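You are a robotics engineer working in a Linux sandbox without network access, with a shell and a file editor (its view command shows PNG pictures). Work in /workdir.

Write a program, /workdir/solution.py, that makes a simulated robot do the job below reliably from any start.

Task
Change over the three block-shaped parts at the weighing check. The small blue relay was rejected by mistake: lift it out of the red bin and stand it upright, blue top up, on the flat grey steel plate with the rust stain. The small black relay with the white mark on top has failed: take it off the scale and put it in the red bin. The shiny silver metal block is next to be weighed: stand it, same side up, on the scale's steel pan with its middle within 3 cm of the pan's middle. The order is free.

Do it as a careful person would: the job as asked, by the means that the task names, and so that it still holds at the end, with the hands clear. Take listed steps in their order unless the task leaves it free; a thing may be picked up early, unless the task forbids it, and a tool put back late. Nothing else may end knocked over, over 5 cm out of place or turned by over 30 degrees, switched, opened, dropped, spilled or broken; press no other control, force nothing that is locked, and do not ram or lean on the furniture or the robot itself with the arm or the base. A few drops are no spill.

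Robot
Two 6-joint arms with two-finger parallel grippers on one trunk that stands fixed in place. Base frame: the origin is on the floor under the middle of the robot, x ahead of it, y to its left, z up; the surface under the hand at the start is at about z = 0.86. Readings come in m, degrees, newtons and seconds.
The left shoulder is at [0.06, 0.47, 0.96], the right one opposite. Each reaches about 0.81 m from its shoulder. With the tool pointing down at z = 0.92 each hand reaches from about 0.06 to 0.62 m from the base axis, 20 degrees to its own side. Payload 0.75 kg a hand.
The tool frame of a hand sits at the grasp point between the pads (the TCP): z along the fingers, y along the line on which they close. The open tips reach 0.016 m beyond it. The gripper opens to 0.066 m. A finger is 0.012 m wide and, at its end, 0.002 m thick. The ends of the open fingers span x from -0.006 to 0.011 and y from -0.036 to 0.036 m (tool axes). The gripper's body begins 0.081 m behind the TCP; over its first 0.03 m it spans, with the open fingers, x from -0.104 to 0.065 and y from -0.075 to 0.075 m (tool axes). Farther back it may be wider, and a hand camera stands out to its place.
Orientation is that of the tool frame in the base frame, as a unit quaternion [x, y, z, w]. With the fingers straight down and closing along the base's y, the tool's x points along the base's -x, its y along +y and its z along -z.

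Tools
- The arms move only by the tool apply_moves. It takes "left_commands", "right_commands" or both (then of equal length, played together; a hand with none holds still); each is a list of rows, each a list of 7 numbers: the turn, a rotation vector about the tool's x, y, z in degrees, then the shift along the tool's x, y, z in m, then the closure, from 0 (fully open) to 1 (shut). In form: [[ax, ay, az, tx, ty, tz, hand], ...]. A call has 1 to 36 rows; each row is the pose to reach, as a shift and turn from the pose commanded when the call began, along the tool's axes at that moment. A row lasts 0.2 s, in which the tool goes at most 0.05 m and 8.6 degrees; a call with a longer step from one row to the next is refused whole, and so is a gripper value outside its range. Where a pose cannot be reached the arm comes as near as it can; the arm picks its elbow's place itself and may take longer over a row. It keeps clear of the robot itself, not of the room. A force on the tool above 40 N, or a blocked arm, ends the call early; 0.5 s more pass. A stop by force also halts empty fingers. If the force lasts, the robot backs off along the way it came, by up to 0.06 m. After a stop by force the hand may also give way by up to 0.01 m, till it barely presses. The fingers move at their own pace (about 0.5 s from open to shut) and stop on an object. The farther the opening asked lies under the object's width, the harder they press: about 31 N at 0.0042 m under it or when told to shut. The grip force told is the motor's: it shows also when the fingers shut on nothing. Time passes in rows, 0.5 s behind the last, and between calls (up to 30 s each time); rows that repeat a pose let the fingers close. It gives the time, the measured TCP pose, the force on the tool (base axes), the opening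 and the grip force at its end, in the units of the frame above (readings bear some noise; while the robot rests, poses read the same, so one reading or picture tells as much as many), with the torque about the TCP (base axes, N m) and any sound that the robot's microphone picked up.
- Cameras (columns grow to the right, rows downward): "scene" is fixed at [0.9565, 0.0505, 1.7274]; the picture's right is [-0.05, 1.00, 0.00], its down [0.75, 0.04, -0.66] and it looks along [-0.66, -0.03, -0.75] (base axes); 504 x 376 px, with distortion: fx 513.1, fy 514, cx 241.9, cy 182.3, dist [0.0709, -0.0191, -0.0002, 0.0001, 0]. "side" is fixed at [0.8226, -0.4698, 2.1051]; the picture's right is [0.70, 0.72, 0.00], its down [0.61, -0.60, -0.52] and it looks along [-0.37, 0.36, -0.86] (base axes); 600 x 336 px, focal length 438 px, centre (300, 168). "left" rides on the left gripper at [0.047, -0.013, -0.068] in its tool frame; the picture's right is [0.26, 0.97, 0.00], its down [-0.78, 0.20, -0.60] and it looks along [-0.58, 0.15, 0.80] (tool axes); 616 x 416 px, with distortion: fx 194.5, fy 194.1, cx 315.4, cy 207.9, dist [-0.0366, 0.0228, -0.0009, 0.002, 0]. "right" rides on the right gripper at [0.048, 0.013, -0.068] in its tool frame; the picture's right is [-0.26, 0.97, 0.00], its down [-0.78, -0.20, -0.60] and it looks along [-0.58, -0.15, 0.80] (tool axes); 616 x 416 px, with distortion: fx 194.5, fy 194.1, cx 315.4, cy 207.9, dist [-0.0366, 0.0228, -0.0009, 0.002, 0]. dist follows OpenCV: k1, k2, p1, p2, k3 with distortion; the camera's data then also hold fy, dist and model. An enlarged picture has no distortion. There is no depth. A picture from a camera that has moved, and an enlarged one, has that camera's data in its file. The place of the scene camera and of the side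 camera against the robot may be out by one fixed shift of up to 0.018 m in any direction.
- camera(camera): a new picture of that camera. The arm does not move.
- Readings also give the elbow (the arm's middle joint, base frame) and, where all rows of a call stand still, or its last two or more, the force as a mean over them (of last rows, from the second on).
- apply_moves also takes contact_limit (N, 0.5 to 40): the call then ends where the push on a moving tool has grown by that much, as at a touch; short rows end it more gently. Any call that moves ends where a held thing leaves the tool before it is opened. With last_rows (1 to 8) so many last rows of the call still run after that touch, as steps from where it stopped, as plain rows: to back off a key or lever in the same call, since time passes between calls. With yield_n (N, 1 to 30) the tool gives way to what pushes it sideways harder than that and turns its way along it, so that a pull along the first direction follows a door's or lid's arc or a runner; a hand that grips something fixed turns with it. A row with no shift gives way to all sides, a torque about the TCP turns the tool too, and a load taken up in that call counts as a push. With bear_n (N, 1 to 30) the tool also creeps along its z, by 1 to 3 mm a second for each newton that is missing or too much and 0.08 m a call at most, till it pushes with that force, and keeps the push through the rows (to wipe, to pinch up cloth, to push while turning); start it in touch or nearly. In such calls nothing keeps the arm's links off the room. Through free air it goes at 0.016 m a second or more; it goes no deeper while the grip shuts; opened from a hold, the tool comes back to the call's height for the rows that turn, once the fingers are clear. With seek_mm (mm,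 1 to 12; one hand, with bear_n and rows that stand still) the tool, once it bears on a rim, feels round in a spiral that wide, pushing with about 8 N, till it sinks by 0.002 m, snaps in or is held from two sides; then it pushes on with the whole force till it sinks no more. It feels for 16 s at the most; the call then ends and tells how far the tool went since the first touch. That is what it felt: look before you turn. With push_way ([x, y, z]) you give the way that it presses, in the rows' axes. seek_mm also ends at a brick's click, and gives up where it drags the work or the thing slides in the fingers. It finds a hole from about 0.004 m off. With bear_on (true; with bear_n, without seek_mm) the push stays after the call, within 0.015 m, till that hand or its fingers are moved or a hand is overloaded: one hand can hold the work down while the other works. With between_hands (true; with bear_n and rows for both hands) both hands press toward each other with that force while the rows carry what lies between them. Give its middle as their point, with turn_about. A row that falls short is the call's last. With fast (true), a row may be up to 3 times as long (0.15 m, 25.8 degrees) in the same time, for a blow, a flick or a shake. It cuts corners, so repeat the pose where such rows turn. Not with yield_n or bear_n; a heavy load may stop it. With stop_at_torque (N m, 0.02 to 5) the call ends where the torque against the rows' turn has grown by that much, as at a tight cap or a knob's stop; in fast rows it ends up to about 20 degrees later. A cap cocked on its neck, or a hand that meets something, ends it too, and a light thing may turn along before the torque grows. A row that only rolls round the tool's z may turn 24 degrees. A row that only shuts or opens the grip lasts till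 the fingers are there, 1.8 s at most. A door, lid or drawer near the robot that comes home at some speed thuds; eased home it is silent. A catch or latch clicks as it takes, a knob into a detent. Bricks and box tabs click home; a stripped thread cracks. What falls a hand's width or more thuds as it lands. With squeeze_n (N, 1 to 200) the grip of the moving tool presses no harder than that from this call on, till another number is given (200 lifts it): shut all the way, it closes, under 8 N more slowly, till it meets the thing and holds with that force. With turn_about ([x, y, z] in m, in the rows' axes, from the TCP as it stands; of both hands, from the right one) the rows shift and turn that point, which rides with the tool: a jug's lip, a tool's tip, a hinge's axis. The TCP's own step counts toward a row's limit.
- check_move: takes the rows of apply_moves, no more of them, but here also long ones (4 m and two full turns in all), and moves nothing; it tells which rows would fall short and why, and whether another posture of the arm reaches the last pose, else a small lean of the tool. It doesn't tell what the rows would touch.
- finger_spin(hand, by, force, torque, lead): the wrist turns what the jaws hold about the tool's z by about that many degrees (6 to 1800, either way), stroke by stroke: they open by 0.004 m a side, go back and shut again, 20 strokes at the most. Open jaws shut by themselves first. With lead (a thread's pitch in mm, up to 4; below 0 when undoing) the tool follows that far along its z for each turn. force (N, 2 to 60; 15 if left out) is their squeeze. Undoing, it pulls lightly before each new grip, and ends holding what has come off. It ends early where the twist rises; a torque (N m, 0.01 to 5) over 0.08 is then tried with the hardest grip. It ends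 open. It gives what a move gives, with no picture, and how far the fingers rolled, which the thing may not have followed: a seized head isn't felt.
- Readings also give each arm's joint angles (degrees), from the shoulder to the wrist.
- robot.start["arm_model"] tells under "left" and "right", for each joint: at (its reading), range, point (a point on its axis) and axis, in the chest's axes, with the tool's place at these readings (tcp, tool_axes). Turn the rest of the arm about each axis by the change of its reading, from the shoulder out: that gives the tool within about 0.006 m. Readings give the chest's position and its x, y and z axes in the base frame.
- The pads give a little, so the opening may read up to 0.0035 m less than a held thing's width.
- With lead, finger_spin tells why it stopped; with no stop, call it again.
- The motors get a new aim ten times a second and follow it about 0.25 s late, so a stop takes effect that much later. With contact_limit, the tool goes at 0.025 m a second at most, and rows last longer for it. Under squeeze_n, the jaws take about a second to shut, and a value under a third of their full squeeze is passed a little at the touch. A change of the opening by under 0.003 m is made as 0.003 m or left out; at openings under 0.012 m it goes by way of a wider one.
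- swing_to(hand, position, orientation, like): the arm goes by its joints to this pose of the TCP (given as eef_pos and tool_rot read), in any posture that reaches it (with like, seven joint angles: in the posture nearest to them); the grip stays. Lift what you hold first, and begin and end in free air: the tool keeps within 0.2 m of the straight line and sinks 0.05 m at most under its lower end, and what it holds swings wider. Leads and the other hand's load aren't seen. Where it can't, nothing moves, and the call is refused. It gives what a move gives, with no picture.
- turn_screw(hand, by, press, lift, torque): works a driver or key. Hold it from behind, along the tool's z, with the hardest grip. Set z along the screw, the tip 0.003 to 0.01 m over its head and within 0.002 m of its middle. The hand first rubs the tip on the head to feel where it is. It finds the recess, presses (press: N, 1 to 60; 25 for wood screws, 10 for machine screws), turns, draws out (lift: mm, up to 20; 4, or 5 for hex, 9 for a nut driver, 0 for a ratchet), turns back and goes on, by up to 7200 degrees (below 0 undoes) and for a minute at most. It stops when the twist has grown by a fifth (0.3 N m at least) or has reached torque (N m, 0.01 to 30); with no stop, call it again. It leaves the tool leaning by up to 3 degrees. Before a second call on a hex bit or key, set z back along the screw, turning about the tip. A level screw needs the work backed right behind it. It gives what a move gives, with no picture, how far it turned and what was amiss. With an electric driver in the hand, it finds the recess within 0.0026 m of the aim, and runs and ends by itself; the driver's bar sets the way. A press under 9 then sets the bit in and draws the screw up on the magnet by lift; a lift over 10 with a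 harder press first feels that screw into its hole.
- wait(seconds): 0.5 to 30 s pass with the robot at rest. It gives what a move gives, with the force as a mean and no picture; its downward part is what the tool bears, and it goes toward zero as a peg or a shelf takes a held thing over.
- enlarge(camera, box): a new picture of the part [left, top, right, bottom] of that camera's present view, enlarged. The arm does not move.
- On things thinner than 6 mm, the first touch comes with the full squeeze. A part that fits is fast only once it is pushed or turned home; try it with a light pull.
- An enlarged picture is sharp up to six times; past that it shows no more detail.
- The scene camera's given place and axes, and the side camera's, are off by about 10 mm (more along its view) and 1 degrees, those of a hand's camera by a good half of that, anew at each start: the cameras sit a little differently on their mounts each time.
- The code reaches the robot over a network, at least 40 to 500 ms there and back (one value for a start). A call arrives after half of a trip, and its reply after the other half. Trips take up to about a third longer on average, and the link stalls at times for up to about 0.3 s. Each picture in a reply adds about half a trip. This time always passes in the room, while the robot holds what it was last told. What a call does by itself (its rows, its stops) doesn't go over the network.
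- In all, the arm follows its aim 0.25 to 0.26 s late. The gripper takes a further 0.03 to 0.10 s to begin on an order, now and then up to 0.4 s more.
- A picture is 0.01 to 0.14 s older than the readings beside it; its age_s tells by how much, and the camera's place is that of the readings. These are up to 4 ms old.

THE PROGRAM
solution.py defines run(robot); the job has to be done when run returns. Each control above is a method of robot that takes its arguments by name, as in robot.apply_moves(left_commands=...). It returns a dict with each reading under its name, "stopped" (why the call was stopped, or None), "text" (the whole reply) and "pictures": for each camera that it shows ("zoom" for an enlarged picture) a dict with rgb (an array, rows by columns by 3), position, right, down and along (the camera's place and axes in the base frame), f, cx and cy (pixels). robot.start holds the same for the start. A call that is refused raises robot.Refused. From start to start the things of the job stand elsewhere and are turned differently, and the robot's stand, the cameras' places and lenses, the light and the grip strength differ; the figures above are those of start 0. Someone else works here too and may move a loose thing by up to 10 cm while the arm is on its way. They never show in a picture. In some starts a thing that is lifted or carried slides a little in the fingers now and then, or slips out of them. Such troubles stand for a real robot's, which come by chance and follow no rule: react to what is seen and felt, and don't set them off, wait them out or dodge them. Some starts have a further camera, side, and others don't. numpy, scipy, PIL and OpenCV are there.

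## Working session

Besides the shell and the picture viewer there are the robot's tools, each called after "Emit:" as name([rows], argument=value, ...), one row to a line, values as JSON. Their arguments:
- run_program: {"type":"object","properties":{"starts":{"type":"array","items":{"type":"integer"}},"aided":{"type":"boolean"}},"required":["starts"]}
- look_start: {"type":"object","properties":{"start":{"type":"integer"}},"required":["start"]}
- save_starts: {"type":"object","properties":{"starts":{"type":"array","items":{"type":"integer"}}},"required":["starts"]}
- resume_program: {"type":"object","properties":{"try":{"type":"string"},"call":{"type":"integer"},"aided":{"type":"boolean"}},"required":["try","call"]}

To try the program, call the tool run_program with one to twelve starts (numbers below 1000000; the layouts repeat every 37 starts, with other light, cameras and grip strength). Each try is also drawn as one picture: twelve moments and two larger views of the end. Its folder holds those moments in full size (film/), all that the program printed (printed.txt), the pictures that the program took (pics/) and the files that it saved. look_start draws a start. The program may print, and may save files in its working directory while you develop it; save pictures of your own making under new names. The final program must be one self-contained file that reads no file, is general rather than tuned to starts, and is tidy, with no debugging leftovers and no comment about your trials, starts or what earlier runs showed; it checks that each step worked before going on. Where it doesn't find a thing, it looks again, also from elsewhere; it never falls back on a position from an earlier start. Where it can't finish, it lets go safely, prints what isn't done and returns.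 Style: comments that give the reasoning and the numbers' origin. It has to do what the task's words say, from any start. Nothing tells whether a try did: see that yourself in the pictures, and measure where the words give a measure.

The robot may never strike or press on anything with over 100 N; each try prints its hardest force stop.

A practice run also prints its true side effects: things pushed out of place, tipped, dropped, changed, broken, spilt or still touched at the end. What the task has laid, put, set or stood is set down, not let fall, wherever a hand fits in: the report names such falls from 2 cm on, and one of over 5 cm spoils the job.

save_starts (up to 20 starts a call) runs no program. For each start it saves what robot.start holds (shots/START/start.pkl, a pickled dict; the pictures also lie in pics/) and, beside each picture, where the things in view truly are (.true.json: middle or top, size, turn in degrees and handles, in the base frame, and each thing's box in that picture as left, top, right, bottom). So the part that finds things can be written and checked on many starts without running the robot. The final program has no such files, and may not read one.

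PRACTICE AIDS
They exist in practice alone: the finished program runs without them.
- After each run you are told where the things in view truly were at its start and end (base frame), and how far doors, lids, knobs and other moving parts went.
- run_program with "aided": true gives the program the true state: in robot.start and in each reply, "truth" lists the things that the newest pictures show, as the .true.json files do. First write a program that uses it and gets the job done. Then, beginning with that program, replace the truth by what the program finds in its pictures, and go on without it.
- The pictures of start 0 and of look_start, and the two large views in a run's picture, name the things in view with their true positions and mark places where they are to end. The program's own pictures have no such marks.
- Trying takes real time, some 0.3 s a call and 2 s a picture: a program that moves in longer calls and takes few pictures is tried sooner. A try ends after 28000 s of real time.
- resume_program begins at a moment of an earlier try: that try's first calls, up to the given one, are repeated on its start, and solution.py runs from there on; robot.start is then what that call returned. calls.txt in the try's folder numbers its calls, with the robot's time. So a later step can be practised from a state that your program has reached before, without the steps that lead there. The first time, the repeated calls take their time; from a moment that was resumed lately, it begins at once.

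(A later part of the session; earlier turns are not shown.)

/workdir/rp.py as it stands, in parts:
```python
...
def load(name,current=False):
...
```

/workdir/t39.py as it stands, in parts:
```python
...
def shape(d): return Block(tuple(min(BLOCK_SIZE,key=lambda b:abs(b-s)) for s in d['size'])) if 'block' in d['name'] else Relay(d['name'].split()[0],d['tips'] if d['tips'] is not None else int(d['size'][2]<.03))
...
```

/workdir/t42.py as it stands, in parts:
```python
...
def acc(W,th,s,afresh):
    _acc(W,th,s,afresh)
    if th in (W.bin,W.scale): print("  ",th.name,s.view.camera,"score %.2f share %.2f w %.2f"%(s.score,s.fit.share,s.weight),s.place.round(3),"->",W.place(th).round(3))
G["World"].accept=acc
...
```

```bash
cd /workdir; cp solution.py final_v2.py; wc -l /tmp/t41n_*.txt; grep -h -E 'WRONG|--' /tmp/t41n_*.txt; ls runs/050_start650 runs/050_start650/film; ls runs/050_start650/pics | head -20; python3 - <<'EOF'
import glob,cv2,numpy as np
ims=[]
for r in sorted(glob.glob('/workdir/runs/050_*')):
    f=sorted(glob.glob(r+'/film/*'))
    f=[x for x in f if x.endswith(('png','jpg'))]
    im=cv2.imread(f[-1]); h,w=im.shape[:2]
    im=cv2.resize(im,(480,358)); cv2.putText(im,r.split('start')[1],(5,20),0,0.7,(0,255,255),2); ims.append(im)
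    print(f[-1],w,h)
cv2.imwrite('/workdir/v/ends050.png',np.vstack([np.hstack(ims[i:i+4]) for i in (0,4,8)]))
EOF
```

```text
   81 /tmp/t41n_0.txt
   81 /tmp/t41n_1.txt
  162 total
s1013 1 bin  5 0.69/-0.05 scale  4 0.73/0.15 plate  7 0.69/ blue  5 0.27/ black -- -0.00/ block  4 0.09/-0.13 t8
s1017 1 bin  1 0.74/ scale  3 0.66/0.12 plate  3 0.64/ blue  1 0.22/ black -- -0.01/ block  2 0.19/ t8
s1041 1 bin  3 0.82/-0.07 scale  7 0.74/-0.16 plate  3 0.47/ blue  2 0.24/ black -- -0.08/ block  3 0.10/-0.09 t8
s1065 1 bin  6 0.75/ scale  3 1.03/0.14 plate  6 0.66/ blue  3 0.09/ black  4 0.26/ block WRONG35 0.01/-0.07 t8
s14 1 bin  5 0.88/ scale  6 0.85/0.05 plate  7 0.41/ blue  5 0.21/ black -- -0.06/ block  5 0.05/ t8
023_43 1 bin  6 0.91/-0.15 scale  3 1.09/ plate  7 0.82/ blue  6 0.28/ black  4 0.27/ block -- -9.00/-0.08 t8
s1050 1 bin  3 0.77/-0.04 scale  4 0.74/ plate  3 0.50/ blue  3 0.22/ black -- -0.01/ block  3 0.09/ t8
s1054 1 bin  6 0.80/-0.03 scale  8 0.50/-0.15 plate 14 0.19/ blue  8 0.25/ black -- -0.07/ block 10 0.22/-0.07 t8
s1078 1 bin 24 0.79/ scale WRONG31 0.87/0.23 plate 18 0.47/ blue 23 0.22/ black 20 0.07/ block 22 0.05/0.01 t9
runs/050_start650:
calls.txt
film
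film.png
pics
printed.txt
solution.py

runs/050_start650/film:
00_0s.png
01_28s.png
02_46s.png
03_58s.png
04_76s.png
05_93s.png
06_114s.png
07_136s.png
08_163s.png
09_184s.png
10_219s.png
11_235s.png
000_left.json
000_left.png
000_right.json
000_right.png
000_scene.json
000_scene.png
000_side.json
000_side.png
003_scene.json
003_scene.png
004_side.json
004_side.png
005_zoom.json
005_zoom.png
006_left.json
006_left.png
007_zoom.json
007_zoom.png
008_right.json
008_right.png
/workdir/runs/050_start606/film/11_280s.png 640 400
/workdir/runs/050_start617/film/11_275s.png 640 400
/workdir/runs/050_start628/film/11_329s.png 640 400
/workdir/runs/050_start639/film/11_286s.png 640 400
/workdir/runs/050_start650/film/11_235s.png 640 400
/workdir/runs/050_start661/film/11_259s.png 640 400
/workdir/runs/050_start672/film/11_282s.png 640 400
/workdir/runs/050_start683/film/11_209s.png 640 400
/workdir/runs/050_start694/film/11_243s.png 640 400
/workdir/runs/050_start705/film/11_294s.png 640 400
/workdir/runs/050_start716/film/11_205s.png 640 400
/workdir/runs/050_start727/film/11_257s.png 640 400
```

View /workdir/v/ends050.png

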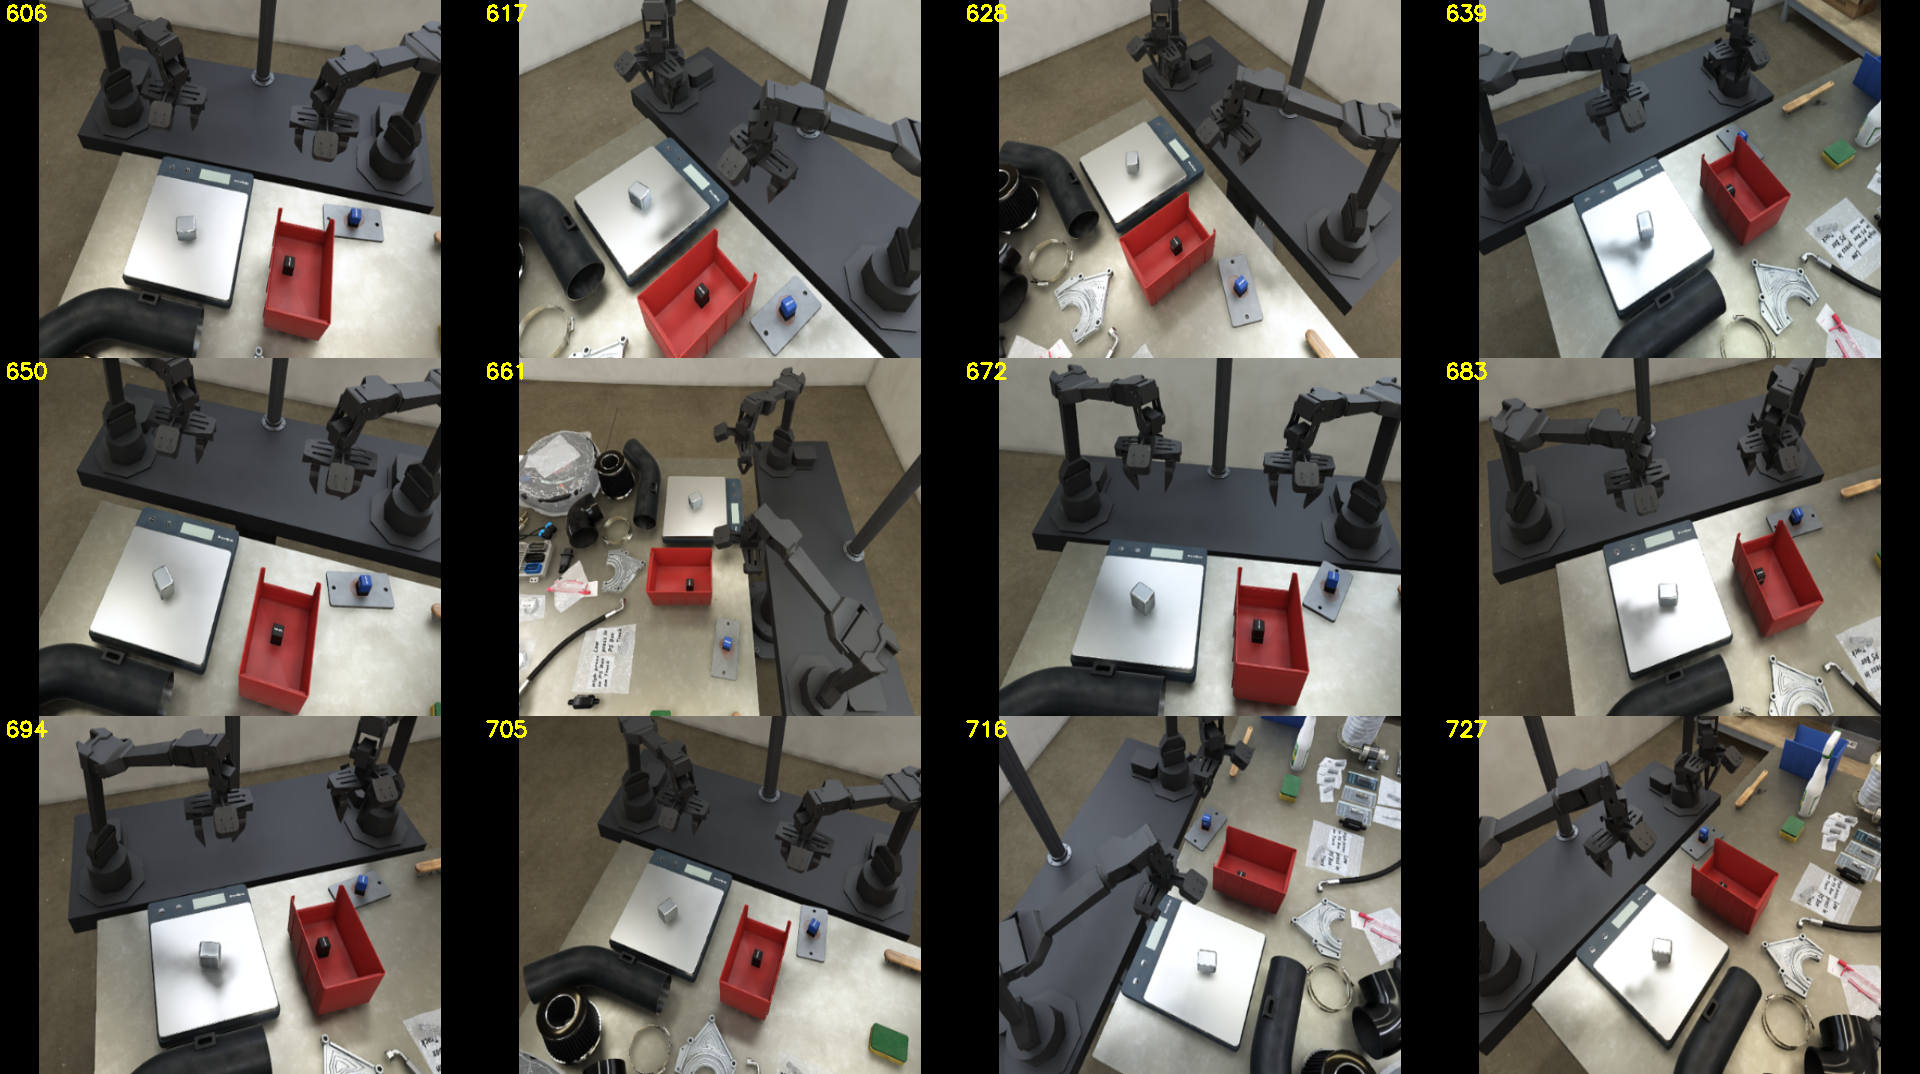

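```bash
cd /workdir; export OMP_NUM_THREADS=1; python3 t42.py src 0 1 noside =s1078 =s1065 > /tmp/a.txt & python3 t42.py src_v7 0 1 noside =s1078 =s1065 > /tmp/b.txt; wait; cat /tmp/a.txt /tmp/b.txt; for c in 4 7; do awk -v c=$c '{print $c, $1}' /tmp/t41n_[01].txt | sed 's/WRONG//' | sort -n | tail -8 | tr '\n' ';'; echo; done
```

```text
   red bin right score 0.92 share 0.48 w 0.73 [ 0.51   0.036 -0.033] -> [ 0.497  0.048 -0.022]
   red bin scene score 0.77 share 1.00 w 1.00 [0.495 0.043 0.022] -> [0.488 0.05  0.005]
   scale scene score 0.89 share 1.00 w 1.00 [ 0.44  -0.261  0.004] -> [ 0.442 -0.259  0.007]
   scale right score 0.77 share 0.85 w 1.00 [ 0.447 -0.259  0.005] -> [ 0.447 -0.257  0.003]
s1065 1 bin  6 0.75/ scale  3 1.03/0.14 plate  6 0.66/ blue  3 0.09/ black  4 0.26/ block WRONG35 0.01/-0.07 t8
   red bin left score 0.94 share 0.86 w 1.00 [0.497 0.219 0.048] -> [0.496 0.207 0.044]
   red bin scene score 0.74 share 1.00 w 1.00 [ 0.495  0.22  -0.004] -> [0.494 0.198 0.005]
   scale scene score 0.93 share 1.00 w 1.00 [ 0.447 -0.114  0.003] -> [ 0.448 -0.113  0.005]
   scale left score 0.58 share 0.28 w 0.30 [ 0.453 -0.111  0.009] -> [ 0.449 -0.115  0.002]
   scale right score 0.53 share 0.32 w 0.37 [ 0.464 -0.144 -0.056] -> [ 0.447 -0.117 -0.002]
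s1078 1 bin 24 0.79/ scale WRONG31 0.87/0.23 plate 18 0.47/ blue 23 0.22/ black 20 0.07/ block 22 0.05/0.01 t8
   red bin scene score 0.79 share 1.00 w 1.00 [0.497 0.043 0.025] -> [0.481 0.032 0.022]
   scale scene score 0.87 share 1.00 w 1.00 [ 0.436 -0.28   0.019] -> [ 0.45  -0.273  0.022]
   red bin left score 0.47 share 0.20 w 0.12 [ 0.478  0.022 -0.001] -> [0.492 0.036 0.025]
   red bin right score 0.90 share 0.48 w 0.73 [ 0.51   0.035 -0.027] -> [0.489 0.048 0.013]
   scale right score 0.77 share 0.85 w 1.00 [ 0.446 -0.263  0.006] -> [ 0.446 -0.259  0.006]
s1065 1 bin  9 0.34/ scale  2 0.52/0.08 plate 11 0.85/ blue  5 0.09/-0.07 black  3 0.25/ block WRONG34 0.01/ t7
   red bin scene score 0.75 share 1.00 w 1.00 [ 0.495  0.22  -0.004] -> [ 0.49   0.202 -0.006]
   scale scene score 0.93 share 1.00 w 1.00 [ 0.441 -0.11  -0.005] -> [ 0.441 -0.102 -0.005]
   red bin left score 0.94 share 0.86 w 1.00 [0.498 0.219 0.047] -> [0.494 0.201 0.008]
   scale left score 0.58 share 0.28 w 0.30 [ 0.452 -0.11   0.01 ] -> [ 0.448 -0.115  0.002]
   scale right score 0.55 share 0.23 w 0.19 [ 0.462 -0.11  -0.049] -> [ 0.446 -0.114 -0.002]
s1078 1 bin  7 0.30/ scale  7 0.58/ plate  6 0.46/ blue  6 0.22/ black  8 0.24/ block  5 0.05/0.02 t7
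9 s1063;9 s1067;9 s19;9 s5;10 s1004;11 s1061;14 s1079;24 s1078;
10 s1034;10 s19;11 s1009;11 s1039;11 s1043;13 031_261;15 s1079;31 s1078;
```

```bash
cd /workdir; export OMP_NUM_THREADS=1; sed -e 's/if th in (W.bin,W.scale): print(/print(/' -e 's/W.place(th).round(3))/W.place(th).round(3),"scale",W.place(W.scale).round(3))/' t42.py > t43.py; python3 t43.py src 0 1 noside =s1078 > /tmp/a.txt & python3 t43.py src_v7 0 1 noside =s1078 > /tmp/b.txt; wait; cat /tmp/a.txt /tmp/b.txt; python3 - <<'EOF'
import json,glob
for f in glob.glob('/workdir/shots/1078/pics/*scene.true.json'):
    t=json.load(open(f)); t=t['things'] if isinstance(t,dict) else t
    for x in t: print(x['name'],x.get('centre',x.get('top')),x.get('turn',x.get('yaw')))
EOF
```

```text
   red bin left score 0.94 share 0.86 w 1.00 [0.497 0.219 0.048] -> [0.496 0.207 0.044] scale [0. 0. 0.]
   red bin scene score 0.74 share 1.00 w 1.00 [ 0.495  0.22  -0.004] -> [0.494 0.198 0.005] scale [0. 0. 0.]
   scale scene score 0.93 share 1.00 w 1.00 [ 0.447 -0.114  0.003] -> [ 0.448 -0.113  0.005] scale [ 0.448 -0.113  0.005]
   scale left score 0.58 share 0.28 w 0.30 [ 0.453 -0.111  0.009] -> [ 0.449 -0.115  0.002] scale [ 0.449 -0.115  0.002]
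   scale right score 0.53 share 0.32 w 0.37 [ 0.464 -0.144 -0.056] -> [ 0.447 -0.117 -0.002] scale [ 0.447 -0.117 -0.002]
   steel plate scene score 0.65 share 1.00 w 1.00 [0.287 0.325 1.368] -> [0.286 0.325 1.368] scale [ 0.447 -0.117 -0.002]
   steel plate left score 0.52 share 1.00 w 1.00 [0.29  0.328 1.365] -> [0.293 0.326 1.364] scale [ 0.45  -0.117 -0.007]
   blue relay scene score 0.87 share 1.00 w 0.30 [ 0.456  0.193 -0.086] -> [ 0.456  0.193 -0.087] scale [ 0.45  -0.117 -0.007]
   blue relay left score 0.87 share 1.00 w 0.34 [ 0.459  0.195 -0.016] -> [ 0.458  0.194 -0.032] scale [ 0.45  -0.118 -0.008]
   black relay scene score 0.62 share 1.00 w 0.26 [ 0.366 -0.205 -0.595] -> [ 0.366 -0.206 -0.596] scale [ 0.45  -0.118 -0.008]
   black relay right score 0.88 share 1.00 w 0.35 [ 0.354 -0.187 -0.747] -> [ 0.334 -0.207 -0.594] scale [ 0.424 -0.128 -0.01 ]
   silver block scene score 0.49 share 1.00 w 0.33 [0.271 0.144 0.955] -> [0.272 0.145 0.955] scale [ 0.424 -0.128 -0.01 ]
   silver block left score 0.48 share 1.00 w 0.44 [0.272 0.142 0.939] -> [0.267 0.142 0.942] scale [ 0.421 -0.129 -0.006]
s1078 1 bin 24 0.79/ scale WRONG31 0.87/0.23 plate 18 0.47/ blue 23 0.22/ black 20 0.07/ block 22 0.05/0.01 t8
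   red bin scene score 0.75 share 1.00 w 1.00 [ 0.495  0.22  -0.004] -> [ 0.49   0.202 -0.006] scale [0. 0. 0.]
   scale scene score 0.93 share 1.00 w 1.00 [ 0.441 -0.11  -0.005] -> [ 0.441 -0.102 -0.005] scale [ 0.441 -0.102 -0.005]
   red bin left score 0.94 share 0.86 w 1.00 [0.498 0.219 0.047] -> [0.494 0.201 0.008] scale [ 0.447 -0.112  0.005]
   scale left score 0.58 share 0.28 w 0.30 [ 0.452 -0.11   0.01 ] -> [ 0.448 -0.115  0.002] scale [ 0.448 -0.115  0.002]
   scale right score 0.55 share 0.23 w 0.19 [ 0.462 -0.11  -0.049] -> [ 0.446 -0.114 -0.002] scale [ 0.446 -0.114 -0.002]
   steel plate scene score 0.65 share 1.00 w 1.00 [0.286 0.327 1.368] -> [0.286 0.327 1.368] scale [ 0.446 -0.114 -0.002]
   steel plate left score 0.51 share 1.00 w 1.00 [0.29  0.33  1.363] -> [0.292 0.328 1.366] scale [ 0.45  -0.115 -0.005]
   blue relay scene score 0.87 share 1.00 w 0.30 [ 0.456  0.196 -0.086] -> [ 0.456  0.196 -0.086] scale [ 0.45  -0.115 -0.005]
   blue relay left score 0.87 share 1.00 w 0.34 [ 0.458  0.197 -0.015] -> [ 0.457  0.196 -0.028] scale [ 0.451 -0.115 -0.004]
   black relay right score 0.89 share 1.00 w 0.36 [ 0.355 -0.22  -0.743] -> [ 0.356 -0.223 -0.735] scale [ 0.453 -0.114 -0.001]
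   black relay scene score 0.86 share 1.00 w 0.26 [ 0.355 -0.225 -0.692] -> [ 0.355 -0.224 -0.712] scale [ 0.451 -0.115  0.   ]
   silver block scene score 0.50 share 1.00 w 0.33 [0.292 0.15  1.   ] -> [0.292 0.15  1.001] scale [ 0.451 -0.115  0.   ]
   silver block left score 0.46 share 1.00 w 0.45 [0.292 0.148 0.982] -> [0.29  0.149 0.98 ] scale [ 0.45  -0.115  0.   ]
s1078 1 bin  7 0.30/ scale  7 0.58/ plate  6 0.46/ blue  6 0.22/ black  8 0.24/ block  5 0.05/0.02 t7
skirted relay [0.45, 0.2, 0.887] -90.0
bare steel backing plate [0.286, 0.332, 0.865] 79.0
skirted relay [0.349, -0.219, 0.933] 136.0
red reject bin [0.49, 0.2, 0.922] -90.0
billet alloy block [0.286, 0.152, 0.883] -118.0
parts scale pan [0.445, -0.11, 0.91] -180.0
scale tare key [0.265, -0.22, 0.894] None
scale power key [0.265, -0.17, 0.894] None
```

```bash
cd /workdir; cat noside.py; cat build.py
```

```text
hook(World,'__init__',lambda W,r,*a:W.fixed_cameras.remove('side'))
import glob,sys,re
s=''.join(open(f).read() for f in sorted(glob.glob('/workdir/src/*.py')))
if len(sys.argv)>1 and sys.argv[1]=='final':
    s=''.join(l for l in s.splitlines(True) if 'self.dbg' not in l)
else:
    s+=open('/workdir/hooks.py').read()
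    for f in sys.argv[1:]: s+=open(f).read()
compile(s,'solution.py','exec');open('/workdir/solution.py','w').write(s);print(len(s.splitlines()),'lines')
```

```bash
cd /workdir; python3 build.py noside.py; grep -n "truth" solution.py | head
```

```text
1895 lines
```

Emit:
run_program(starts=[801,812,823,834,845,856], aided=true)

```text
start 801: the program ran to its end; ended at 258 s after 175 calls; force stops 0; side effects: none; picture: runs/051_start801/film.png
truly, at the start (base frame, m): skirted relay middle [0.45, 0.15, 0.887], turned -90.0 degrees; bare steel backing plate middle [0.278, 0.296, 0.865], turned 83.0 degrees; skirted relay middle [0.35, -0.281, 0.933], turned -47.0 degrees; red reject bin middle [0.49, 0.15, 0.922], turned -90.0 degrees; billet alloy block middle [0.333, 0.109, 0.883], turned -168.0 degrees; parts scale pan top [0.445, -0.16, 0.91], turned -180.0 degrees; scale tare key middle [0.265, -0.27, 0.894], slid to -0.0 (shut 0.0, open 0.002); scale power key middle [0.265, -0.22, 0.894], slid to -0.0 (shut 0.0, open 0.002); parts scale middle [0.41, -0.16, 0.885], turned -180.0 degrees
truly, at the end (base frame, m): skirted relay middle [0.278, 0.295, 0.893], turned -122.0 degrees; bare steel backing plate middle [0.278, 0.296, 0.865], turned 83.0 degrees; skirted relay middle [0.461, 0.14, 0.887], turned -1.0 degrees; red reject bin middle [0.49, 0.15, 0.922], turned -90.0 degrees; billet alloy block middle [0.445, -0.16, 0.933], turned 121.0 degrees; parts scale pan top [0.445, -0.16, 0.91], turned -180.0 degrees; scale power key middle [0.265, -0.22, 0.894], slid to -0.0 (shut 0.0, open 0.002); scale tare key middle [0.265, -0.27, 0.894], slid to -0.0 (shut 0.0, open 0.002); parts scale middle [0.41, -0.16,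 0.885], turned -180.0 degrees
truly, parts that move: scale tare key slides from 0 (shut) to 2 (open) mm: -0 at the start, -0 to -0 on the way, -0 at the end; scale power key slides from 0 (shut) to 2 (open) mm: -0 at the start, -0 to -0 on the way, -0 at the end; degreaser spray bottle trigger turns from 0 (shut) to 20 (open) degrees: -0 at the start, -0 to -0 on the way, -0 at the end

start 812: the program ran to its end; ended at 203 s after 144 calls; force stops 0; side effects: none; picture: runs/051_start812/film.png
truly, at the start (base frame, m): skirted relay middle [0.45, 0.15, 0.887], turned -90.0 degrees; bare steel backing plate middle [0.332, 0.333, 0.865], turned 109.0 degrees; skirted relay middle [0.42, -0.244, 0.933], turned 170.0 degrees; red reject bin middle [0.49, 0.15, 0.922], turned -90.0 degrees; billet alloy block middle [0.264, 0.049, 0.883], turned -163.0 degrees; parts scale pan top [0.445, -0.16, 0.91], turned 180.0 degrees; scale power key middle [0.265, -0.22, 0.894], slid to -0.0 (shut 0.0, open 0.002); parts scale middle [0.41, -0.16, 0.885], turned 180.0 degrees; scale tare key middle [0.265, -0.27, 0.894], slid to -0.0 (shut 0.0, open 0.002)
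truly, at the end (base frame, m): skirted relay middle [0.332, 0.33, 0.893], turned -105.0 degrees; bare steel backing plate middle [0.332, 0.333, 0.865], turned 109.0 degrees; skirted relay middle [0.46, 0.147, 0.887], turned -179.0 degrees; red reject bin middle [0.49, 0.15, 0.922], turned -90.0 degrees; billet alloy block middle [0.447, -0.16, 0.933], turned 168.0 degrees; parts scale pan top [0.445, -0.16, 0.91], turned 180.0 degrees; scale power key middle [0.265, -0.22, 0.894], slid to -0.0 (shut 0.0, open 0.002); parts scale middle [0.41, -0.16, 0.885], turned 180.0 degrees; scale tare key middle [0.265, -0.27, 0.894], slid to -0.0 (shut 0.0, open 0.002); intake tube middle [0.716, -0.282, 0.911], turned -90.0 degrees
truly, parts that move: scale power key slides from 0 (shut) to 2 (open) mm: -0 at the start, -0 to -0 on the way, -0 at the end; scale tare key slides from 0 (shut) to 2 (open) mm: -0 at the start, -0 to -0 on the way, -0 at the end; degreaser spray bottle trigger turns from 0 (shut) to 20 (open) degrees: -0 at the start, -0 to -0 on the way, -0 at the end

start 823: the program ran to its end; ended at 428 s after 255 calls; force stops 0; side effects: none; picture: runs/051_start823/film.png
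truly, at the start (base frame, m): skirted relay middle [0.45, 0.15, 0.887], turned -90.0 degrees; bare steel backing plate middle [0.299, 0.314, 0.865], turned 5.0 degrees; skirted relay middle [0.402, -0.069, 0.933], turned -73.0 degrees; red reject bin middle [0.49, 0.15, 0.922], turned -90.0 degrees; billet alloy block middle [0.32, 0.124, 0.883], turned -169.0 degrees; parts scale pan top [0.445, -0.16, 0.91], turned -180.0 degrees; scale tare key middle [0.265, -0.27, 0.894], slid to -0.0 (shut 0.0, open 0.002); scale power key middle [0.265, -0.22, 0.894], slid to -0.0 (shut 0.0, open 0.002); parts scale middle [0.41, -0.16, 0.885], turned -180.0 degrees
truly, at the end (base frame, m): skirted relay middle [0.296, 0.309, 0.893], turned -106.0 degrees; bare steel backing plate middle [0.299, 0.314, 0.865], turned 5.0 degrees; skirted relay middle [0.46, 0.138, 0.887], turned 0.0 degrees; red reject bin middle [0.49, 0.15, 0.922], turned -90.0 degrees; billet alloy block middle [0.447, -0.16, 0.933], turned 122.0 degrees; parts scale pan top [0.445, -0.16, 0.91], turned -180.0 degrees; scale power key middle [0.265, -0.22, 0.894], slid to -0.0 (shut 0.0, open 0.002); parts scale middle [0.41, -0.16, 0.885], turned -180.0 degrees; scale tare key middle [0.265, -0.27, 0.894], slid to -0.0 (shut 0.0, open 0.002)
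truly, parts that move: scale tare key slides from 0 (shut) to 2 (open) mm: -0 at the start, -0 to -0 on the way, -0 at the end; scale power key slides from 0 (shut) to 2 (open) mm: -0 at the start, -0 to -0 on the way, -0 at the end; degreaser spray bottle trigger turns from 0 (shut) to 20 (open) degrees: -0 at the start, -0 to -0 on the way, -0 at the end
Planning anew: the silver block has slipped out.
The silver block has fallen. Its top and underside look alike, so which is which is judged by how far it rolled, and may be wrong.

start 834: the program ran to its end; ended at 214 s after 158 calls; force stops 0; side effects: none; picture: runs/051_start834/film.png
truly, at the start (base frame, m): skirted relay middle [0.5, 0.15, 0.887], turned -90.0 degrees; bare steel backing plate middle [0.327, 0.273, 0.865], turned 64.0 degrees; skirted relay middle [0.377, -0.142, 0.933], turned -13.0 degrees; red reject bin middle [0.54, 0.15, 0.922], turned -90.0 degrees; billet alloy block middle [0.333, 0.037, 0.883], turned -17.0 degrees; parts scale pan top [0.495, -0.16, 0.91], turned -180.0 degrees; scale tare key middle [0.315, -0.27, 0.894], slid to -0.0 (shut 0.0, open 0.002); scale power key middle [0.315, -0.22, 0.894], slid to -0.0 (shut 0.0, open 0.002); parts scale middle [0.46, -0.16, 0.885], turned -180.0 degrees
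truly, at the end (base frame, m): skirted relay middle [0.331, 0.276, 0.893], turned -120.0 degrees; bare steel backing plate middle [0.327, 0.273, 0.865], turned 64.0 degrees; skirted relay middle [0.512, 0.139, 0.887], turned 90.0 degrees; red reject bin middle [0.54, 0.15, 0.922], turned -90.0 degrees; billet alloy block middle [0.494, -0.157, 0.933], turned -42.0 degrees; parts scale pan top [0.495, -0.16, 0.91], turned 180.0 degrees; scale power key middle [0.315, -0.22, 0.894], slid to -0.0 (shut 0.0, open 0.002); scale tare key middle [0.315, -0.27, 0.894], slid to -0.0 (shut 0.0, open 0.002); parts scale middle [0.46, -0.16, 0.885], turned 180.0 degrees
truly, parts that move: scale tare key slides from 0 (shut) to 2 (open) mm: -0 at the start, -0 to -0 on the way, -0 at the end; scale power key slides from 0 (shut) to 2 (open) mm: -0 at the start, -0 to -0 on the way, -0 at the end; degreaser spray bottle trigger turns from 0 (shut) to 20 (open) degrees: -0 at the start, -0 to -0 on the way, -0 at the end
Planning anew: the silver block is not as planned for.

start 845: the program ran to its end; ended at 272 s after 192 calls; force stops 0; side effects: none; picture: runs/051_start845/film.png
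truly, at the start (base frame, m): skirted relay middle [0.45, 0.15, 0.887], turned -90.0 degrees; bare steel backing plate middle [0.287, 0.3, 0.865], turned -108.0 degrees; skirted relay middle [0.383, -0.232, 0.933], turned 110.0 degrees; red reject bin middle [0.49, 0.15, 0.922], turned -90.0 degrees; billet alloy block middle [0.263, 0.128, 0.883], turned -156.0 degrees; parts scale pan top [0.445, -0.16, 0.91], turned -180.0 degrees; scale tare key middle [0.265, -0.27, 0.894], slid to -0.0 (shut 0.0, open 0.002); scale power key middle [0.265, -0.22, 0.894], slid to -0.0 (shut 0.0, open 0.002); parts scale middle [0.41, -0.16, 0.885], turned -180.0 degrees
truly, at the end (base frame, m): skirted relay middle [0.286, 0.299, 0.893], turned -121.0 degrees; bare steel backing plate middle [0.287, 0.3, 0.865], turned -108.0 degrees; skirted relay middle [0.461, 0.139, 0.887], turned 90.0 degrees; red reject bin middle [0.49, 0.15, 0.922], turned -90.0 degrees; billet alloy block middle [0.446, -0.162, 0.933], turned 167.0 degrees; parts scale pan top [0.445, -0.16, 0.91], turned -180.0 degrees; scale power key middle [0.265, -0.22, 0.894], slid to -0.0 (shut 0.0, open 0.002); scale tare key middle [0.265, -0.27, 0.894], slid to -0.0 (shut 0.0, open 0.002); parts scale middle [0.41, -0.16, 0.885], turned -180.0 degrees
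truly, parts that move: scale tare key slides from 0 (shut) to 2 (open) mm: -0 at the start, -0 to -0 on the way, -0 at the end; scale power key slides from 0 (shut) to 2 (open) mm: -0 at the start, -0 to -0 on the way, -0 at the end; degreaser spray bottle trigger turns from 0 (shut) to 20 (open) degrees: -0 at the start, -0 to -0 on the way, -0 at the end
Planning anew: the black relay is not as planned for.
Planning anew: the black relay is not as planned for.

start 856: the program ran to its end; ended at 284 s after 179 calls; force stops 0; side effects: none; picture: runs/051_start856/film.png
truly, at the start (base frame, m): skirted relay middle [0.45, 0.2, 0.887], turned -90.0 degrees; bare steel backing plate middle [0.286, 0.332, 0.865], turned 79.0 degrees; skirted relay middle [0.349, -0.219, 0.933], turned 136.0 degrees; red reject bin middle [0.49, 0.2, 0.922], turned -90.0 degrees; billet alloy block middle [0.286, 0.152, 0.883], turned -118.0 degrees; parts scale pan top [0.445, -0.11, 0.91], turned -180.0 degrees; scale tare key middle [0.265, -0.22, 0.894], slid to -0.0 (shut 0.0, open 0.002); scale power key middle [0.265, -0.17, 0.894], slid to -0.0 (shut 0.0, open 0.002)
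truly, at the end (base frame, m): skirted relay middle [0.287, 0.331, 0.893], turned -92.0 degrees; bare steel backing plate middle [0.286, 0.332, 0.865], turned 79.0 degrees; skirted relay middle [0.464, 0.179, 0.887], turned 90.0 degrees; red reject bin middle [0.49, 0.2, 0.922], turned -90.0 degrees; billet alloy block middle [0.444, -0.112, 0.933], turned -163.0 degrees; parts scale pan top [0.445, -0.11, 0.91], turned 180.0 degrees; scale power key middle [0.265, -0.17, 0.894], slid to -0.0 (shut 0.0, open 0.002); scale tare key middle [0.265, -0.22, 0.894], slid to -0.0 (shut 0.0, open 0.002); parts scale middle [0.41, -0.11, 0.885], turned 180.0 degrees; intake tube middle [0.716, -0.231, 0.911], turned -90.0 degrees
truly, parts that move: scale tare key slides from 0 (shut) to 2 (open) mm: -0 at the start, -0 to -0 on the way, -0 at the end; scale power key slides from 0 (shut) to 2 (open) mm: -0 at the start, -0 to -0 on the way, -0 at the end
Planning anew: the black relay is not where it was.
```

View /workdir/runs/051_start823/film.png

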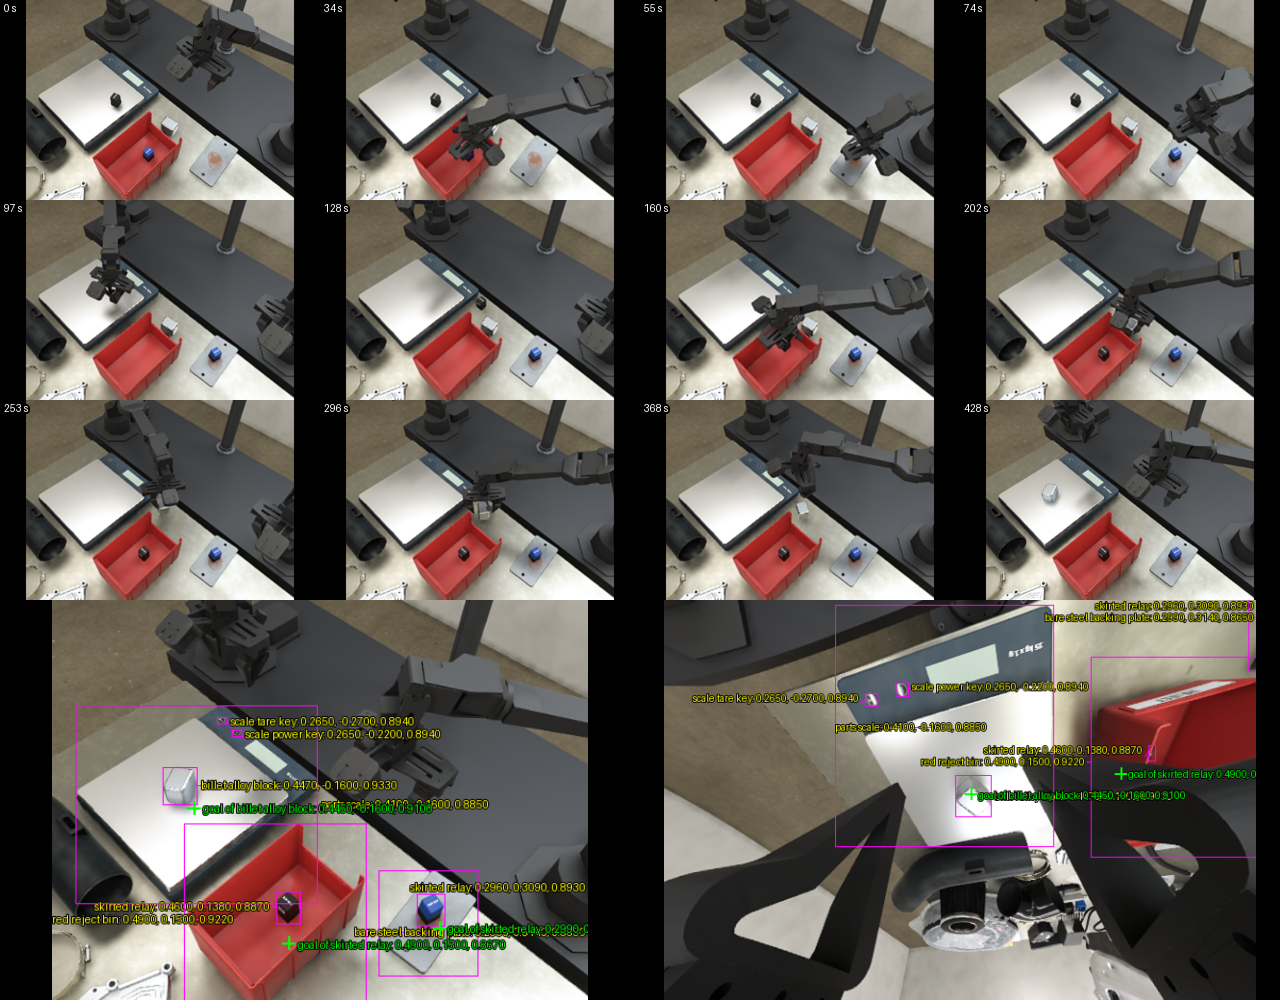

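```bash
cd /workdir; cp final_v2.py solution.py; python3 - <<'EOF'
import pickle,numpy as np
S,LOG,OV=pickle.load(open('/workdir/runs/051_start823/log.pkl','rb'))
last=None
for c,m,kk,rr,p in LOG:
    t=rr.get('truth')
    t=t['things'] if isinstance(t,dict) else t
    for x in t or []:
        if 'block' in x['name']:
            s={k:v for k,v in x.items() if k not in('box','name','boxes')}
            key=str(s.get('centre'))+str(s.get('size'))
            if key!=last: print(c,m,round(rr.get('time_s',0)),s); last=key
            break
EOF
```

```text
1 apply_moves 1 {'centre': [0.32, 0.124, 0.883], 'size': [0.043, 0.054, 0.046], 'yaw': -169.0, 'tilt': 0, 'foot_top_z': [0.86, 0.906]}
119 apply_moves 204 {'centre': [0.32, 0.125, 0.903], 'size': [0.043, 0.054, 0.046], 'yaw': -169.0, 'tilt': 1, 'foot_top_z': [0.88, 0.927]}
120 camera 0 {'centre': [0.319, 0.125, 0.904], 'size': [0.043, 0.054, 0.046], 'yaw': -169.0, 'tilt': 1, 'foot_top_z': [0.88, 0.927]}
121 apply_moves 208 {'centre': [0.292, 0.063, 0.91], 'size': [0.043, 0.054, 0.046], 'yaw': 150.0, 'tilt': 1, 'foot_top_z': [0.887, 0.934]}
122 apply_moves 209 {'centre': [0.291, 0.064, 0.909], 'size': [0.043, 0.054, 0.046], 'yaw': 150.0, 'tilt': 1, 'foot_top_z': [0.886, 0.932]}
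124 apply_moves 211 {'centre': [0.29, 0.065, 0.898], 'size': [0.043, 0.054, 0.046], 'yaw': 150.0, 'tilt': 0, 'foot_top_z': [0.875, 0.921]}
125 apply_moves 215 {'centre': [0.291, 0.063, 0.883], 'size': [0.043, 0.054, 0.046], 'yaw': 150.0, 'tilt': 0, 'foot_top_z': [0.86, 0.906]}
146 apply_moves 249 {'centre': [0.292, 0.063, 0.883], 'size': [0.043, 0.054, 0.046], 'yaw': 150.0, 'tilt': 0, 'foot_top_z': [0.86, 0.906]}
147 apply_moves 251 {'centre': [0.291, 0.057, 0.885], 'size': [0.043, 0.054, 0.046], 'yaw': 150.0, 'tilt': 0, 'foot_top_z': [0.862, 0.908]}
148 apply_moves 253 {'centre': [0.291, 0.061, 0.916], 'size': [0.043, 0.054, 0.046], 'yaw': 150.0, 'tilt': 1, 'foot_top_z': [0.892, 0.939]}
149 apply_moves 255 {'centre': [0.287, 0.063, 0.883], 'size': [0.043, 0.054, 0.046], 'yaw': 140.0, 'tilt': 0, 'foot_top_z': [0.86, 0.906]}
173 apply_moves 300 {'centre': [0.285, 0.065, 0.901], 'size': [0.043, 0.054, 0.046], 'yaw': 140.0, 'tilt': 1, 'foot_top_z': [0.877, 0.924]}
174 apply_moves 301 {'centre': [0.287, 0.063, 0.909], 'size': [0.043, 0.054, 0.046], 'yaw': 141.0, 'tilt': 0, 'foot_top_z': [0.885, 0.932]}
175 camera 0 {'centre': [0.288, 0.063, 0.909], 'size': [0.043, 0.054, 0.046], 'yaw': 141.0, 'tilt': 0, 'foot_top_z': [0.886, 0.932]}
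176 apply_moves 304 {'centre': [0.29, 0.06, 0.912], 'size': [0.043, 0.054, 0.046], 'yaw': 152.0, 'tilt': 1, 'foot_top_z': [0.888, 0.935]}
177 apply_moves 305 {'centre': [0.292, 0.062, 0.908], 'size': [0.043, 0.054, 0.046], 'yaw': 153.0, 'tilt': 1, 'foot_top_z': [0.885, 0.931]}
178 camera 0 {'centre': [0.293, 0.062, 0.907], 'size': [0.043, 0.054, 0.046], 'yaw': 153.0, 'tilt': 1, 'foot_top_z': [0.884, 0.93]}
179 apply_moves 307 {'centre': [0.29, 0.061, 0.9], 'size': [0.043, 0.054, 0.046], 'yaw': 152.0, 'tilt': 0, 'foot_top_z': [0.877, 0.923]}
180 apply_moves 311 {'centre': [0.29, 0.061, 0.883], 'size': [0.043, 0.054, 0.046], 'yaw': 152.0, 'tilt': 0, 'foot_top_z': [0.86, 0.906]}
201 apply_moves 344 {'centre': [0.289, 0.063, 0.901], 'size': [0.043, 0.054, 0.046], 'yaw': 152.0, 'tilt': 1, 'foot_top_z': [0.877, 0.925]}
202 apply_moves 346 {'centre': [0.29, 0.062, 0.909], 'size': [0.043, 0.054, 0.046], 'yaw': 152.0, 'tilt': 0, 'foot_top_z': [0.886, 0.932]}
203 camera 0 {'centre': [0.29, 0.061, 0.909], 'size': [0.043, 0.054, 0.046], 'yaw': 152.0, 'tilt': 0, 'foot_top_z': [0.886, 0.933]}
204 apply_moves 348 {'centre': [0.291, 0.061, 0.91], 'size': [0.043, 0.054, 0.046], 'yaw': 152.0, 'tilt': 0, 'foot_top_z': [0.887, 0.933]}
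205 apply_moves 349 {'centre': [0.29, 0.063, 0.907], 'size': [0.043, 0.054, 0.046], 'yaw': 152.0, 'tilt': 0, 'foot_top_z': [0.884, 0.93]}
207 apply_moves 351 {'centre': [0.291, 0.061, 0.903], 'size': [0.043, 0.054, 0.046], 'yaw': 151.0, 'tilt': 1, 'foot_top_z': [0.879, 0.926]}
208 apply_moves 352 {'centre': [0.29, 0.061, 0.898], 'size': [0.043, 0.054, 0.046], 'yaw': 151.0, 'tilt': 0, 'foot_top_z': [0.875, 0.921]}
209 apply_moves 356 {'centre': [0.29, 0.06, 0.883], 'size': [0.043, 0.054, 0.046], 'yaw': 151.0, 'tilt': 0, 'foot_top_z': [0.86, 0.906]}
232 apply_moves 393 {'centre': [0.289, 0.057, 0.897], 'size': [0.043, 0.054, 0.046], 'yaw': 151.0, 'tilt': 2, 'foot_top_z': [0.873, 0.921]}
233 apply_moves 394 {'centre': [0.29, 0.058, 0.935], 'size': [0.043, 0.054, 0.046], 'yaw': 151.0, 'tilt': 0, 'foot_top_z': [0.912, 0.959]}
234 apply_moves 395 {'centre': [0.29, 0.06, 0.956], 'size': [0.043, 0.054, 0.046], 'yaw': 151.0, 'tilt': 1, 'foot_top_z': [0.933, 0.98]}
235 apply_moves 396 {'centre': [0.289, 0.06, 0.948], 'size': [0.043, 0.054, 0.046], 'yaw': 152.0, 'tilt': 0, 'foot_top_z': [0.925, 0.972]}
237 apply_moves 400 {'centre': [0.349, -0.021, 0.951], 'size': [0.043, 0.054, 0.046], 'yaw': 140.0, 'tilt': 1, 'foot_top_z': [0.928, 0.975]}
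238 apply_moves 402 {'centre': [0.413, -0.114, 0.959], 'size': [0.043, 0.054, 0.046], 'yaw': 128.0, 'tilt': 0, 'foot_top_z': [0.936, 0.982]}
239 apply_moves 404 {'centre': [0.445, -0.161, 0.959], 'size': [0.043, 0.054, 0.046], 'yaw': 122.0, 'tilt': 0, 'foot_top_z': [0.936, 0.982]}
240 apply_moves 405 {'centre': [0.445, -0.162, 0.959], 'size': [0.043, 0.054, 0.046], 'yaw': 122.0, 'tilt': 0, 'foot_top_z': [0.936, 0.982]}
242 apply_moves 407 {'centre': [0.445, -0.162, 0.954], 'size': [0.043, 0.054, 0.046], 'yaw': 121.0, 'tilt': 0, 'foot_top_z': [0.931, 0.978]}
243 apply_moves 408 {'centre': [0.445, -0.162, 0.95], 'size': [0.043, 0.054, 0.046], 'yaw': 122.0, 'tilt': 0, 'foot_top_z': [0.927, 0.973]}
244 apply_moves 412 {'centre': [0.447, -0.16, 0.933], 'size': [0.043, 0.054, 0.046], 'yaw': 122.0, 'tilt': 0, 'foot_top_z': [0.91, 0.956]}
```

```bash
cd /workdir; cmp solution.py final_v2.py && echo same; grep -n -i -E "dbg|truth|open\(|pickle|trial run|start [0-9]" solution.py
```

```text
same
```

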